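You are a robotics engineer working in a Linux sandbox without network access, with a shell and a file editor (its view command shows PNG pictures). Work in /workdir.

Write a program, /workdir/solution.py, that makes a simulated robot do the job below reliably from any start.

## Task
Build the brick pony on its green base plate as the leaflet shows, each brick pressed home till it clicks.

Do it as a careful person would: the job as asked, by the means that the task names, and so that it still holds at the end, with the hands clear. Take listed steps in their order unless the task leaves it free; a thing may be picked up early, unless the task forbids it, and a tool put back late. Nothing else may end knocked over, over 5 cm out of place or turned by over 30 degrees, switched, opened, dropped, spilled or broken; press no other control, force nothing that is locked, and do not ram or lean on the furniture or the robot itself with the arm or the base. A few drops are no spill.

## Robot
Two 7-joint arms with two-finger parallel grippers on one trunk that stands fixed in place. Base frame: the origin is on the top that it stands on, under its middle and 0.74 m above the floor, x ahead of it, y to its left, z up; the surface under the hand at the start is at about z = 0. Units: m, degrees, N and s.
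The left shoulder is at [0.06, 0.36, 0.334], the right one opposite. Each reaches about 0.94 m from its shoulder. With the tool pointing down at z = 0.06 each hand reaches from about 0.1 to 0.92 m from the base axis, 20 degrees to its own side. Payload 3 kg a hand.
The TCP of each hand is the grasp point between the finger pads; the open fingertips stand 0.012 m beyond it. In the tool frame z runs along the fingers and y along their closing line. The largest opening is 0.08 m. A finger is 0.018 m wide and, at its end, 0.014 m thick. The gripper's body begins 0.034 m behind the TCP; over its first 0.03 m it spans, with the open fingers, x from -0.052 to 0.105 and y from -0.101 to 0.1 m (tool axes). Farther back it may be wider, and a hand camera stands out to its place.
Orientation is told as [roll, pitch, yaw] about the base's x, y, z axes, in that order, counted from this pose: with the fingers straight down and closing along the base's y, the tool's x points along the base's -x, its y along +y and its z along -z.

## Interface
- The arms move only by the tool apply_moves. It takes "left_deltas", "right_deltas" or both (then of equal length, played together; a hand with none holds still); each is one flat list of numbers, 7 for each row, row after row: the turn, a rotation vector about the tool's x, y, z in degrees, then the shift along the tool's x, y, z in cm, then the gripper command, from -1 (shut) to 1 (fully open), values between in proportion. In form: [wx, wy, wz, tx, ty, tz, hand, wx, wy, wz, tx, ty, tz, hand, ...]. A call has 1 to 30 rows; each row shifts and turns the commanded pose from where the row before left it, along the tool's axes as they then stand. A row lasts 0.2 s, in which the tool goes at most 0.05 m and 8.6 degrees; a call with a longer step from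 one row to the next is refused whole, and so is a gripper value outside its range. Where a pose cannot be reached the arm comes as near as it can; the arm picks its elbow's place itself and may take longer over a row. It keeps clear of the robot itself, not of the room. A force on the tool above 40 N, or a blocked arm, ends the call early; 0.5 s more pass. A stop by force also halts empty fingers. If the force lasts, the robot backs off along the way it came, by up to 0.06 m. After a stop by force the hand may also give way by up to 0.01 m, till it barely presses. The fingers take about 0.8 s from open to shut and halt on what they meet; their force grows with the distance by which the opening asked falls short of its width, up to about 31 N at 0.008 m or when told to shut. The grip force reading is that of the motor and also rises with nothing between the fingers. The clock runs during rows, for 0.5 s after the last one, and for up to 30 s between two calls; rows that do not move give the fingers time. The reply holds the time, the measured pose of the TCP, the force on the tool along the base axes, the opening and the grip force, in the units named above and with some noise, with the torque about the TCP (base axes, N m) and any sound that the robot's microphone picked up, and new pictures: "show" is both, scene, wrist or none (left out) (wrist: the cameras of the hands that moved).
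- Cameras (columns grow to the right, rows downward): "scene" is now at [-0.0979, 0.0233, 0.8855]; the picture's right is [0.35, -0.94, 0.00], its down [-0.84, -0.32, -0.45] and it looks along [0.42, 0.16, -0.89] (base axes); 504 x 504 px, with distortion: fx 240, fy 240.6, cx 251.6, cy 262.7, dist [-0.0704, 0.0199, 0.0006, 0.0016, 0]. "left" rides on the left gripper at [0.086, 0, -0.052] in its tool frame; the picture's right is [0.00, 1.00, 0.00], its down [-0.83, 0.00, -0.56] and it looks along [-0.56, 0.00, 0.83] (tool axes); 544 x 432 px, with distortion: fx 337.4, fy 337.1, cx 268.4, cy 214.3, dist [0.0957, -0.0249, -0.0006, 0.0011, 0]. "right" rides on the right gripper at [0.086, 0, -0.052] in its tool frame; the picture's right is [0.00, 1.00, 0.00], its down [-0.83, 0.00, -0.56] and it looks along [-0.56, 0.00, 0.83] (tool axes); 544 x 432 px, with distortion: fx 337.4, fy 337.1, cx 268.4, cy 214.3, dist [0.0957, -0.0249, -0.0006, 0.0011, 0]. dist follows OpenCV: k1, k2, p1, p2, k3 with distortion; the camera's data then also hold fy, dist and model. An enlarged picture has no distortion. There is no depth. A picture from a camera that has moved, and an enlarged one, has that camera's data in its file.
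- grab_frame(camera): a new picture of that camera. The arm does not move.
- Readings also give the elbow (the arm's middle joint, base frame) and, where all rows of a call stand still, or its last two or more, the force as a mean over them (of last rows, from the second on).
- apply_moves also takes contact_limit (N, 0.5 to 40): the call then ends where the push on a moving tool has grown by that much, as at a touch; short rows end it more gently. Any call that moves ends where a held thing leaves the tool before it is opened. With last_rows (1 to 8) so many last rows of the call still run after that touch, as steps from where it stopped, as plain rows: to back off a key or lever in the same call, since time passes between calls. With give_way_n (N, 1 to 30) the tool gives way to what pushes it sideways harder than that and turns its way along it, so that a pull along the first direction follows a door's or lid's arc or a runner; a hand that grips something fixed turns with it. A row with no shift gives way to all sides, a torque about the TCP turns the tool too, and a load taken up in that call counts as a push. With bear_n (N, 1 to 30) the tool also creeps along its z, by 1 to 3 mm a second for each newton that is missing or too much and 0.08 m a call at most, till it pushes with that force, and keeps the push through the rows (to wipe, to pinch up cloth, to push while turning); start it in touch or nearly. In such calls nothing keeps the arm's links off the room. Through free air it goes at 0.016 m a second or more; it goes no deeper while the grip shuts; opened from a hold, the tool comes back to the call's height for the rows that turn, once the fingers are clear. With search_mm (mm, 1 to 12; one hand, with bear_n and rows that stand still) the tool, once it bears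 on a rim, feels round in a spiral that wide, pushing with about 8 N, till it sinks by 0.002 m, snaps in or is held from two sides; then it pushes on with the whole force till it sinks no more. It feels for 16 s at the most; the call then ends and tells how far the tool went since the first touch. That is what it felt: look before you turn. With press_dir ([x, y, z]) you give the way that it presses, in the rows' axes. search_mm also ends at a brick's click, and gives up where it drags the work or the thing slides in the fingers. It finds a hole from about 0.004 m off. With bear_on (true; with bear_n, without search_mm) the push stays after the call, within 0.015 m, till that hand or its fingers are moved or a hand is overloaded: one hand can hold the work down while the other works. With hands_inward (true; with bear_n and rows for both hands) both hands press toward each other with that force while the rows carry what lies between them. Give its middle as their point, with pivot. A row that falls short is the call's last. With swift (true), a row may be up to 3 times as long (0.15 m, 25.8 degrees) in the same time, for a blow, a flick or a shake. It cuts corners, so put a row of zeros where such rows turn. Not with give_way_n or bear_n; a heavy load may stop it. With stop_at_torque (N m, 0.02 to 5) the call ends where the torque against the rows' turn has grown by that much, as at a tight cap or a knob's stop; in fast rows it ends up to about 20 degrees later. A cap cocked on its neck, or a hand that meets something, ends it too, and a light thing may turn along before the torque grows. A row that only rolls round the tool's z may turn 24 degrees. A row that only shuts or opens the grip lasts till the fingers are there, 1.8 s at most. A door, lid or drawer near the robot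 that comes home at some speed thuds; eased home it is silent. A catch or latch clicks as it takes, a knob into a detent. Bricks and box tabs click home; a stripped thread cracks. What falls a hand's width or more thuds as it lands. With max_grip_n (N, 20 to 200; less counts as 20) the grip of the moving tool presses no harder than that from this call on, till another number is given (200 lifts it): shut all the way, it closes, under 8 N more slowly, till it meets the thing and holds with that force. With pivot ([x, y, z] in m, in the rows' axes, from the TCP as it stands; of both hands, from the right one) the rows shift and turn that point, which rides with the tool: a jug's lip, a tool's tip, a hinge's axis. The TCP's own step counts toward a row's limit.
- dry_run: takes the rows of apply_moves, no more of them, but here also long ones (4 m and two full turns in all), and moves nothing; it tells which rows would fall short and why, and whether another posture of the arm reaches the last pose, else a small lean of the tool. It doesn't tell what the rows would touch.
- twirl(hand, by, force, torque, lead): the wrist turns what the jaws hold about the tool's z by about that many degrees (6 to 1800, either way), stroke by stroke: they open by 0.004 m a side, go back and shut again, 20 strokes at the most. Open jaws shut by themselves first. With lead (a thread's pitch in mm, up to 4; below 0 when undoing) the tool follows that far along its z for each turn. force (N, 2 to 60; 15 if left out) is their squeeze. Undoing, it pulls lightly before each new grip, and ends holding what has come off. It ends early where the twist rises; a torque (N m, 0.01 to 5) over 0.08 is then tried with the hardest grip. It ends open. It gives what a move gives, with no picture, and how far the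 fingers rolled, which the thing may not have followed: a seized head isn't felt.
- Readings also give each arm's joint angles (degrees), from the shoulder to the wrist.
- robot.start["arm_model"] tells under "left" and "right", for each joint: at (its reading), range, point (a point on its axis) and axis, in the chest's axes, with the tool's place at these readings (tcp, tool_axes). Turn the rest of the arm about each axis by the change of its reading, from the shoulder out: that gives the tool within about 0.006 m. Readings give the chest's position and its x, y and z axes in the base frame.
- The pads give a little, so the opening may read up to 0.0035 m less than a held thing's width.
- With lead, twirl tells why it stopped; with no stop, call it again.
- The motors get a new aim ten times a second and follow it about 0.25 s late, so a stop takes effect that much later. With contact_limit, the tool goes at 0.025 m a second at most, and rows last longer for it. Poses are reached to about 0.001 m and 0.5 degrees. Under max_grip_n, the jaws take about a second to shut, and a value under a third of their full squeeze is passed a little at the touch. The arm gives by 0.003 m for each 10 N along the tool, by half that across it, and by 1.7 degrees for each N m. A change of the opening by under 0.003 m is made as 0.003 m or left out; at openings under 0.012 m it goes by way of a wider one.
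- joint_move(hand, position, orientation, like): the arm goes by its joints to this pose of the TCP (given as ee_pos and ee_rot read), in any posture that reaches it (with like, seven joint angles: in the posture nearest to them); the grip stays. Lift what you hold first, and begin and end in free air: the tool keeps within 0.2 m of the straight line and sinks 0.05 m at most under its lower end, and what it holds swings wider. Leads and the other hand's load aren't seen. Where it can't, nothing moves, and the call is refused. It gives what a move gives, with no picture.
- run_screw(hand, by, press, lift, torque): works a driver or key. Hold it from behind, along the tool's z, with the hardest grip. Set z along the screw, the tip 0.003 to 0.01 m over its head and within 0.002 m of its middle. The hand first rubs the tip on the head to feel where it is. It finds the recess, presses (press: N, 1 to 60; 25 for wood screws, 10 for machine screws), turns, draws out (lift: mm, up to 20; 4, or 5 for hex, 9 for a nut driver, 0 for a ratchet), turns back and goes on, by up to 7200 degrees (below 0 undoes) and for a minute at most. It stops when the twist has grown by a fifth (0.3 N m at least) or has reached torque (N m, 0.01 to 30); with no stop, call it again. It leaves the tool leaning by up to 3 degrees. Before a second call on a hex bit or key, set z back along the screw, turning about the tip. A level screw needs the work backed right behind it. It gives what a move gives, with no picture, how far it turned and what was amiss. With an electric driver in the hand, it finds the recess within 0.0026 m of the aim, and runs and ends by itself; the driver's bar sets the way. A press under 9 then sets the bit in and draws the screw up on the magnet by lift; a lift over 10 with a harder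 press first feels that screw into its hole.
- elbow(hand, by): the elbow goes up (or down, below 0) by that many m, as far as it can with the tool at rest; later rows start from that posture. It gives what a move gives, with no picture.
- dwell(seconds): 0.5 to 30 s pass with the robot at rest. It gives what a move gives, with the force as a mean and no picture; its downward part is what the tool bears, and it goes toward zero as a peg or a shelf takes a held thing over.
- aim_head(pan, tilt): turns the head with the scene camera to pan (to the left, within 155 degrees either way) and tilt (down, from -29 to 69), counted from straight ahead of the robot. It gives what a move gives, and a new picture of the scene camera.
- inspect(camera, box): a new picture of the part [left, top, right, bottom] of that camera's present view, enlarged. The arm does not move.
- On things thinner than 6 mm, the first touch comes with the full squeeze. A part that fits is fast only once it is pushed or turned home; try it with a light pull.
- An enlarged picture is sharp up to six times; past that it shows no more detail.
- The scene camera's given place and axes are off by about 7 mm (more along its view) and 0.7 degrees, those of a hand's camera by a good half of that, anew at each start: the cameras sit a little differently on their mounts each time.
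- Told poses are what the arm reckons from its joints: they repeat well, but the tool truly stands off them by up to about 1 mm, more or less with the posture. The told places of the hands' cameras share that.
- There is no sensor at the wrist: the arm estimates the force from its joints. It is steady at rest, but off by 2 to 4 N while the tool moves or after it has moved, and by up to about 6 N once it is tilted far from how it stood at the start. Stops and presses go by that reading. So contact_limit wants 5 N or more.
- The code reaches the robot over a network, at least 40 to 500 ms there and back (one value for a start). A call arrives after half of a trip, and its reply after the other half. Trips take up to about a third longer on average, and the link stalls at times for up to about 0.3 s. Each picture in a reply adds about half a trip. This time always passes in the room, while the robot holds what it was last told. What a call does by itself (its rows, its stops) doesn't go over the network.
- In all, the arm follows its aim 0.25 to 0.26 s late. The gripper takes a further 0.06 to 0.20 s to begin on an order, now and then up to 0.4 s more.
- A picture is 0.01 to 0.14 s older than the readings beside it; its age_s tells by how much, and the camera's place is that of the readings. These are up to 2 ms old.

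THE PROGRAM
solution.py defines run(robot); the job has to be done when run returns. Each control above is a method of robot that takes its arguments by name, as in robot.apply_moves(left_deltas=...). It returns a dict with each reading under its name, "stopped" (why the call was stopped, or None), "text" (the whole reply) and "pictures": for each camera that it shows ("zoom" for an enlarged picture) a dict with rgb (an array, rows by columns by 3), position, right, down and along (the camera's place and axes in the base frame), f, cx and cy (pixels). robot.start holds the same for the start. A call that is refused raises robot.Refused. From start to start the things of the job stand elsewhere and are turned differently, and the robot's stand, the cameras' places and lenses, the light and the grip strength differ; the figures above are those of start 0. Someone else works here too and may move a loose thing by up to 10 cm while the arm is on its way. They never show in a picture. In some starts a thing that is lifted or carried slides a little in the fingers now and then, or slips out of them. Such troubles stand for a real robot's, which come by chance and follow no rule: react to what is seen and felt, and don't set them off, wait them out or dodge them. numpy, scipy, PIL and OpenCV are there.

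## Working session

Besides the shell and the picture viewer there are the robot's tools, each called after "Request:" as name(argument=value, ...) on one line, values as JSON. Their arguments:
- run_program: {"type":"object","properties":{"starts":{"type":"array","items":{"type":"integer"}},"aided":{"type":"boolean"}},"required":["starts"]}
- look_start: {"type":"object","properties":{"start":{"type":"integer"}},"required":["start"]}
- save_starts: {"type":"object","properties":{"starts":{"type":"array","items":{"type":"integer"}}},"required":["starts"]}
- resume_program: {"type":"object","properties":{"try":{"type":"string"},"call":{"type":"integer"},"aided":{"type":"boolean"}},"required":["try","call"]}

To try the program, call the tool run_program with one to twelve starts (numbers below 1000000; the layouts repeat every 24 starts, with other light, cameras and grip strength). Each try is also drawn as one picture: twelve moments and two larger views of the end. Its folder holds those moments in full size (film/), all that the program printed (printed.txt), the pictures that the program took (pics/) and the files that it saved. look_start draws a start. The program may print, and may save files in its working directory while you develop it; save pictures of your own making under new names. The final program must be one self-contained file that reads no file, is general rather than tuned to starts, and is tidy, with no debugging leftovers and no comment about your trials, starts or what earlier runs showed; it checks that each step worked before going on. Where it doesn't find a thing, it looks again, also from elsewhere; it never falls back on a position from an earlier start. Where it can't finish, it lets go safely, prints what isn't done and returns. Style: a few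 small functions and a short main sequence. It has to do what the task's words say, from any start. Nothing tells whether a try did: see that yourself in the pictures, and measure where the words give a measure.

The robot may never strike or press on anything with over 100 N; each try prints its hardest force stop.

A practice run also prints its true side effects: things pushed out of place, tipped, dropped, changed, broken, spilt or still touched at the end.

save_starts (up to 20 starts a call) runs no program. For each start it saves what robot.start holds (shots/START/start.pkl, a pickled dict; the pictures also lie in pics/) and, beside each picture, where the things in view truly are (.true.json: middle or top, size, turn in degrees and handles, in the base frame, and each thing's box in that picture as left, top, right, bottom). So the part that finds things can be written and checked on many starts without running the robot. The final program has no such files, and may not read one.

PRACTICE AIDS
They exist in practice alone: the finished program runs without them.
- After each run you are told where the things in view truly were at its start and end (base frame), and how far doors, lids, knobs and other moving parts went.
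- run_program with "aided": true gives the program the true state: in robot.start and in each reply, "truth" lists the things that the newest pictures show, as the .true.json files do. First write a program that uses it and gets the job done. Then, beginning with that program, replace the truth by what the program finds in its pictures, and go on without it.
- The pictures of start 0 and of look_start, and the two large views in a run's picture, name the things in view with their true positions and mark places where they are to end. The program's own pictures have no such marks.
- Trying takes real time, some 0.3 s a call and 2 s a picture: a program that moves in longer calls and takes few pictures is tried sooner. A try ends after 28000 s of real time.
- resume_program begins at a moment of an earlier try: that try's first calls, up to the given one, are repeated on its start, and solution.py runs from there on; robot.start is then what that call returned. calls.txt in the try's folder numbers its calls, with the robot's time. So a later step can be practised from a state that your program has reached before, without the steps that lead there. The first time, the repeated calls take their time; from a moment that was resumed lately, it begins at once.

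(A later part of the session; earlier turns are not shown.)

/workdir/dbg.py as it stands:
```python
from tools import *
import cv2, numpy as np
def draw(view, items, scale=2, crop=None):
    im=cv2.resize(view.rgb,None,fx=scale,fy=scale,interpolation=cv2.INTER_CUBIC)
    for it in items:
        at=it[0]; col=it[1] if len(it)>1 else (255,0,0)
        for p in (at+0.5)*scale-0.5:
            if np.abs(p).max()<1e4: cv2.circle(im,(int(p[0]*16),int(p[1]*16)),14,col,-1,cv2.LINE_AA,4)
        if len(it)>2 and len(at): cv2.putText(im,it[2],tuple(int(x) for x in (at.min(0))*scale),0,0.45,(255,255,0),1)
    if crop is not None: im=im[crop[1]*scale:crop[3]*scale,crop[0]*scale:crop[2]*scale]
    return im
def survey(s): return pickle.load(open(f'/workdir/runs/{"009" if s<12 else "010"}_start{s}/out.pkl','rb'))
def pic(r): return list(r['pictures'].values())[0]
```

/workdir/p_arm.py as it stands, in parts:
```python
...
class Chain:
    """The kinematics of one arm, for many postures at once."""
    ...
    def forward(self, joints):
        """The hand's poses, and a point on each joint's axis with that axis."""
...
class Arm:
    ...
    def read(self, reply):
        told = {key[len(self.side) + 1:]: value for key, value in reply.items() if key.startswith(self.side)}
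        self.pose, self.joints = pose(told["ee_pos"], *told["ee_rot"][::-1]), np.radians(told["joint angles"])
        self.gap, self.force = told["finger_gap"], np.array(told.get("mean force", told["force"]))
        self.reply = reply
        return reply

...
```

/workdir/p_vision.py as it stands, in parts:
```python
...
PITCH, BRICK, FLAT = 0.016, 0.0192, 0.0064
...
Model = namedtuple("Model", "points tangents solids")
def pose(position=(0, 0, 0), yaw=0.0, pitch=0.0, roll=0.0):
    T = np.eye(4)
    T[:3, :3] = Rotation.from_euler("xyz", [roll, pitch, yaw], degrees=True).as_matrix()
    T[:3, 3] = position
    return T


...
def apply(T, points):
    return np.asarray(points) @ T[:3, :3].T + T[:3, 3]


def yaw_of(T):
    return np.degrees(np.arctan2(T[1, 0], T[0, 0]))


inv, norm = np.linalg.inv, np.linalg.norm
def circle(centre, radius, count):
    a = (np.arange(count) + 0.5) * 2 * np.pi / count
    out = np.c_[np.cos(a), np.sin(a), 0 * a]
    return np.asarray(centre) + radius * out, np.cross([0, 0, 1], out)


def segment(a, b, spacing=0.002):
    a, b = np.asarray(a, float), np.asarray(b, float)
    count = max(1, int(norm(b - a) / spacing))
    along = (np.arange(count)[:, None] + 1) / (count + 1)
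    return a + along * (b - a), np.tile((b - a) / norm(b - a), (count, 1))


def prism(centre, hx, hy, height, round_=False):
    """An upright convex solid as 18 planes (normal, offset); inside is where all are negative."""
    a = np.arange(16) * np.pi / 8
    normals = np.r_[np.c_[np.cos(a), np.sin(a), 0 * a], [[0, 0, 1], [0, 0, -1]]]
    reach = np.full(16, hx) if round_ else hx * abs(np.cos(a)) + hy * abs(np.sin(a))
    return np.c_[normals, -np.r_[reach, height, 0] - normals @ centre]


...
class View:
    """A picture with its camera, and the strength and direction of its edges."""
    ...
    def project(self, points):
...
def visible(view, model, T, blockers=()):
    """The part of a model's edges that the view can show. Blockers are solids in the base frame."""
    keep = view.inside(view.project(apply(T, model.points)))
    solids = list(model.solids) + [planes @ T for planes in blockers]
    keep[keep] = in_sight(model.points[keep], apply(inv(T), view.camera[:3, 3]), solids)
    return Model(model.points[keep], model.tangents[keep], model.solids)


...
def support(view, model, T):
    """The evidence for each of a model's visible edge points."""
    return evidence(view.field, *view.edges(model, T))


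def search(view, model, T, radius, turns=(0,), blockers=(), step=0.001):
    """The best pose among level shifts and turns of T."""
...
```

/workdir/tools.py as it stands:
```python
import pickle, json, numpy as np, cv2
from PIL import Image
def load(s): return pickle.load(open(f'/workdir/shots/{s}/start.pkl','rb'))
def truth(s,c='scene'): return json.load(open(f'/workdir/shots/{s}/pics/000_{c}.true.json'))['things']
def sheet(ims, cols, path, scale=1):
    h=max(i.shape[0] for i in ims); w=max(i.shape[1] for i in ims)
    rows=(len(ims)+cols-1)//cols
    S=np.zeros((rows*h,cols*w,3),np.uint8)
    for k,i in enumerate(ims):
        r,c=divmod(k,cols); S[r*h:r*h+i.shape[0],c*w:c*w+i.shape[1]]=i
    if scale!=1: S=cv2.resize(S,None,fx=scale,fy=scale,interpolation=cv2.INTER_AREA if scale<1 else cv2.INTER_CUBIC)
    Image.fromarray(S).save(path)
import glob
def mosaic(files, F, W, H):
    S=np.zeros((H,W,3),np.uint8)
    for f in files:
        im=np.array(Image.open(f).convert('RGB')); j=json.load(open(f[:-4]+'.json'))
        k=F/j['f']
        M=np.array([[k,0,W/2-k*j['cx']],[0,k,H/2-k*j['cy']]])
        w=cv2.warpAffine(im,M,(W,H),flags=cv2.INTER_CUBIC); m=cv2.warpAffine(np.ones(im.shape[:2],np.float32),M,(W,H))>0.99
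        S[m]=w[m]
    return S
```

View /workdir/v/b.png

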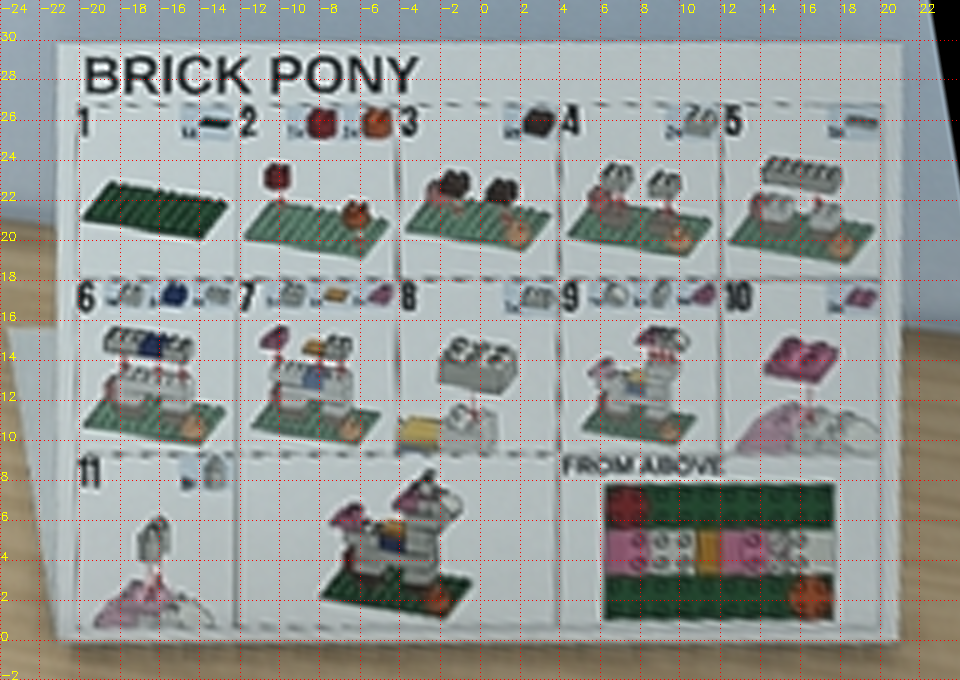

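```bash
cd /workdir && cat > p_leaf.py <<'E'


def leaflet_model():
    """The folded card: its foot lies along y, and its page leans back towards x."""
    half, (back, high), deep = 0.21, 0.297 * np.array([0.515, 0.857]), 0.19
    corners = [(0, -half, 0), (0, half, 0), (back, half, high), (back, -half, high)]
    edges = [segment(a, b, 0.008) for a, b in zip(corners, corners[1:] + corners[:1])]
    solid = prism(np.array([deep / 2, 0, 0]), deep / 2, half, high)
    solid[8] = [-high / 0.297, 0, back / 0.297, 0]
    return Model(*(np.concatenate(part) for part in zip(*edges)), solid[None])


LEAFLET = leaflet_model()


def find_leaflet(view):
    seeds = [pose((x, y, 0)) for x in (0.47, 0.55, 0.63) for y in np.arange(-0.48, 0.5, 0.08)]
    rough = [search(view, LEAFLET, T, 0.058, range(-24, 25, 3), step=0.007) for T in seeds]
    fine = [search(view, LEAFLET, T, 0.008, (-1.5, -0.75, 0, 0.75, 1.5), step=0.002) for T in rough]
    return max(fine, key=lambda T: support(view, visible(view, LEAFLET, T), T).sum())
E
cat > t7.py <<'E'
import time
exec(open('p_vision.py').read()+open('p_find.py').read()+open('p_leaf.py').read())
from dbg import *
ims=[];Ls=[]
for s in range(24):
    v=View(pic(survey(s)[1])); t=time.time(); T=find_leaflet(v); Ls.append(T)
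    print(s,T[:2,3].round(3),round(yaw_of(T),1),support(v,LEAFLET,T).mean().round(2),round(time.time()-t,1))
    ims.append(cv2.resize(draw(v,[(v.project(apply(T,LEAFLET.points)),)],1)[80:400],None,fx=.6,fy=.6,interpolation=cv2.INTER_AREA))
sheet(ims,6,'v/a.png'); pickle.dump(Ls,open('leaf.pkl','wb'))
E
export OMP_NUM_THREADS=1; python3 t7.py
```

```text
0 [0.515 0.224] -3.0 0.95 1.0
1 [0.484 0.054] 1.5 0.84 1.0
2 [0.547 0.009] -0.8 0.7 1.0
3 [0.519 0.12 ] 0.8 0.78 1.0
4 [ 0.512 -0.192] -2.3 0.82 0.9
5 [ 0.545 -0.025] 0.8 0.94 1.0
6 [0.517 0.05 ] -0.8 0.81 0.9
7 [ 0.488 -0.293] 8.2 0.96 1.0
8 [0.514 0.152] -3.8 0.85 1.0
9 [ 0.554 -0.172] 0.8 0.75 1.0
10 [0.556 0.   ] -0.8 0.74 1.0
11 [ 0.545 -0.02 ] -0.8 0.8 1.0
12 [0.533 0.118] 0.0 0.84 1.0
13 [ 0.542 -0.078] 1.5 0.72 0.9
14 [ 0.532 -0.045] -0.8 0.93 1.0
15 [ 0.491 -0.215] -4.5 0.98 1.0
16 [ 0.515 -0.035] 2.3 0.89 1.0
17 [ 0.53  -0.235] 0.8 0.74 1.0
18 [ 0.527 -0.151] -0.8 0.97 1.0
19 [ 0.547 -0.119] 2.3 0.7 1.0
20 [ 0.475 -0.156] 7.5 0.73 0.9
21 [ 0.527 -0.045] -3.0 0.84 0.9
22 [ 0.55  -0.031] 1.5 0.73 1.0
23 [0.538 0.041] 2.3 0.74 1.0
```

View /workdir/v/a.png

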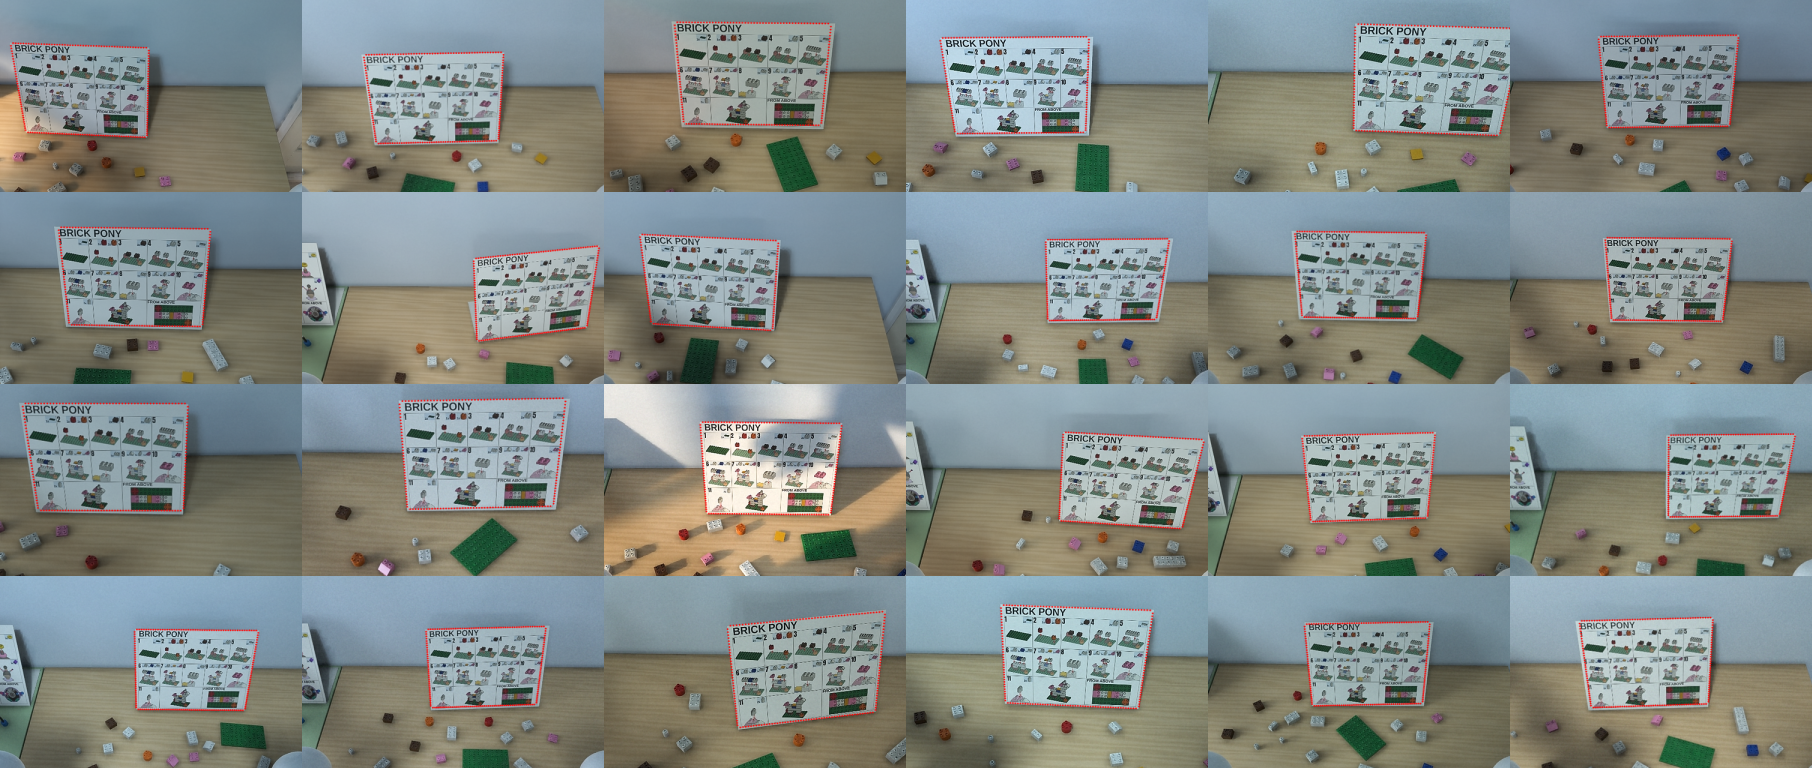

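```bash
cd /workdir && cat > p_plan.py <<'E'


# ---------------------------------------------------------------- the leaflet's steps

Step = namedtuple("Step", "colour shape slot hold")


def step(colour, shape, column, row, level, turn=0, hold=0.0):
    """Column and row are those of the piece's middle; hold shifts the grip along it, over the studs that take it."""
    return Step(colour, shape, pose(((column - 4.5) * PITCH, (row - 2.5) * PITCH, FLAT + level * BRICK), turn), hold)


STEPS = [step("red", "round", 0.5, 4.5, 0), step("orange", "round", 8.5, 0.5, 0),
         step("brown", "2x2", 2.5, 2.5, 0), step("brown", "2x2", 6.5, 2.5, 0),
         step("white", "2x2", 2.5, 2.5, 1), step("white", "2x2", 6.5, 2.5, 1),
         step("white", "2x6", 4.5, 2.5, 2),
         step("white", "2x3", 2, 2.5, 3, hold=0.007), step("blue", "2x2", 4.5, 2.5, 3), step("white", "2x2", 6.5, 2.5, 3),
         step("pink", "slope", 0.5, 2.5, 4, 180, -0.006), step("yellow", "tile", 4.5, 2.5, 4), step("white", "2x2", 6.5, 2.5, 4),
         step("white", "2x3", 7, 2.5, 5, hold=-0.007),
         step("white", "1x2", 7, 2.5, 6), step("pink", "slope", 5.5, 2.5, 6, 180, -0.006), step("white", "slope", 8.5, 2.5, 6, 0, -0.006),
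         step("pink", "plate", 6.5, 2.5, 7),
         step("white", "peg", 7, 2, 7 + 1 / 3), step("white", "peg", 7, 3, 7 + 1 / 3)]


# ---------------------------------------------------------------- reach and clearance

def post(x, y, radius, height):
    return prism(np.array([x, y, 0]), radius, radius, height, True)


# Balls (x, y, z, radius) that cover the hand: body, camera, cable box, flange.
HAND = np.array([(0, y, z, 0.021) for y in np.linspace(-0.083, 0.083, 7) for z in (0.054, 0.088)]
                + [(-0.096, 0, 0.066, 0.019), (-0.06, 0, 0.083, 0.012), (0.036, 0, 0.062, 0.022)]
                + [(0, 0, z, 0.047) for z in (0.14, 0.18, 0.22)] + [(0, y, 0.135, 0.028) for y in (-0.065, 0.075)])
FIXTURES = [post(0, 0, 0.05, 0.05), post(0, 0, 0.042, 0.13), post(0, 0, 0.022, 1.0)] + [
    solid for y in (-0.36, 0.36) for solid in (post(0.06, y, 0.06, 0.39), post(0.06, y, 0.072, 0.05),
                                               prism(np.array([-0.02, y, 0]), 0.075, 0.075, 0.1),
                                               prism(np.array([-0.015, y, 0]), 0.08, 0.095, 0.02))]
HOVER = 0.05


def fingers(opening):
    outline = [(0, -0.011), (0.007, -0.011), (0.013, -0.011), (0, 0), (0.014, 0), (0.016, 0.012), (0.025, 0.025)]
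    return np.array([(x, sign * (opening / 2 + y), z, 0.001) for x in (-0.008, 0, 0.008) for sign in (-1, 1) for y, z in outline])


def placed(hands, balls):
    centres = balls[:, :3] @ hands[:, :3, :3].transpose(0, 2, 1) + hands[:, None, :3, 3]
    return np.dstack([centres, np.tile(balls[:, 3], (len(hands), 1))])


def room(balls, solids):
    """For each set of balls, the least gap to any of the solids."""
    gaps = np.ones(balls.shape[:2])
    for planes in solids:
        gaps = np.minimum(gaps, (balls[..., :3] @ planes[:, :3].T + planes[:, 3]).max(2) - balls[..., 3])
    return gaps.min(1)


def apart(balls, others):
    gaps = norm(balls[:, :, None, :3] - others[:, None, :, :3], axis=3) - balls[:, :, None, 3] - others[:, None, :, 3]
    return gaps.min((1, 2))


def arm_balls(chain, joints):
    """Balls that cover the arm, from the shoulder (the first three) to the hand."""
    hands, points, axes = chain.forward(joints)
    shoulder, elbow, wrist = points[:, 1], points[:, 3], points[:, 5]
    centres = [shoulder + t * axes[:, 1] for t in (-0.065, 0, 0.065)] + [elbow + t * axes[:, 3] for t in (-0.055, 0.055)]
    centres += [shoulder + t * (points[:, 2] - shoulder) for t in (0.35, 0.7)]
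    centres += [wrist + t * axes[:, 4] * np.sign(((elbow - wrist) * axes[:, 4]).sum(1))[:, None] for t in (0.3, 0.22, 0.14, 0.07)]
    centres += [wrist, wrist + 0.06 * axes[:, 5], wrist - 0.06 * axes[:, 5]]
    links = np.dstack([np.stack(centres, 1), np.full((len(joints), len(centres)), 0.055)])
    return np.concatenate([links, placed(hands, HAND)], 1)
E
cat > t8.py <<'E'
exec(open('p_vision.py').read()+open('p_find.py').read()+open('p_arm.py').read()+open('p_plan.py').read())
from dbg import *
o=pickle.load(open('runs/013_start1/out.pkl','rb')); st=load(1); L=Chain(st,'left'); R=Chain(st,'right')
def balls(v,B,sc=1):
    im=cv2.resize(v.rgb,None,fx=sc,fy=sc)
    for b in B:
        p=v.project(b[None,:3])[0]*sc; cv2.circle(im,(int(p[0]),int(p[1])),int(b[3]*v.K[0,0]/apply(inv(v.camera),b[:3])[2]*sc),(255,0,0),1,cv2.LINE_AA)
    return im
ims=[balls(View(pic(x[0])),arm_balls(L,x[3][None])[0],1.2) for x in o[:2]]
for s in (1,5,7,9):
    st=load(s); v=View(st['pictures']['scene']); ims.append(balls(v,np.concatenate([arm_balls(Chain(st,k),np.radians([st[k+'_joint angles']]))[0] for k in ('left','right')]),1.8)[:520,100:760] )
sheet(ims,3,'v/a.png')
E
python3 t8.py
```

```text
(no output)
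```

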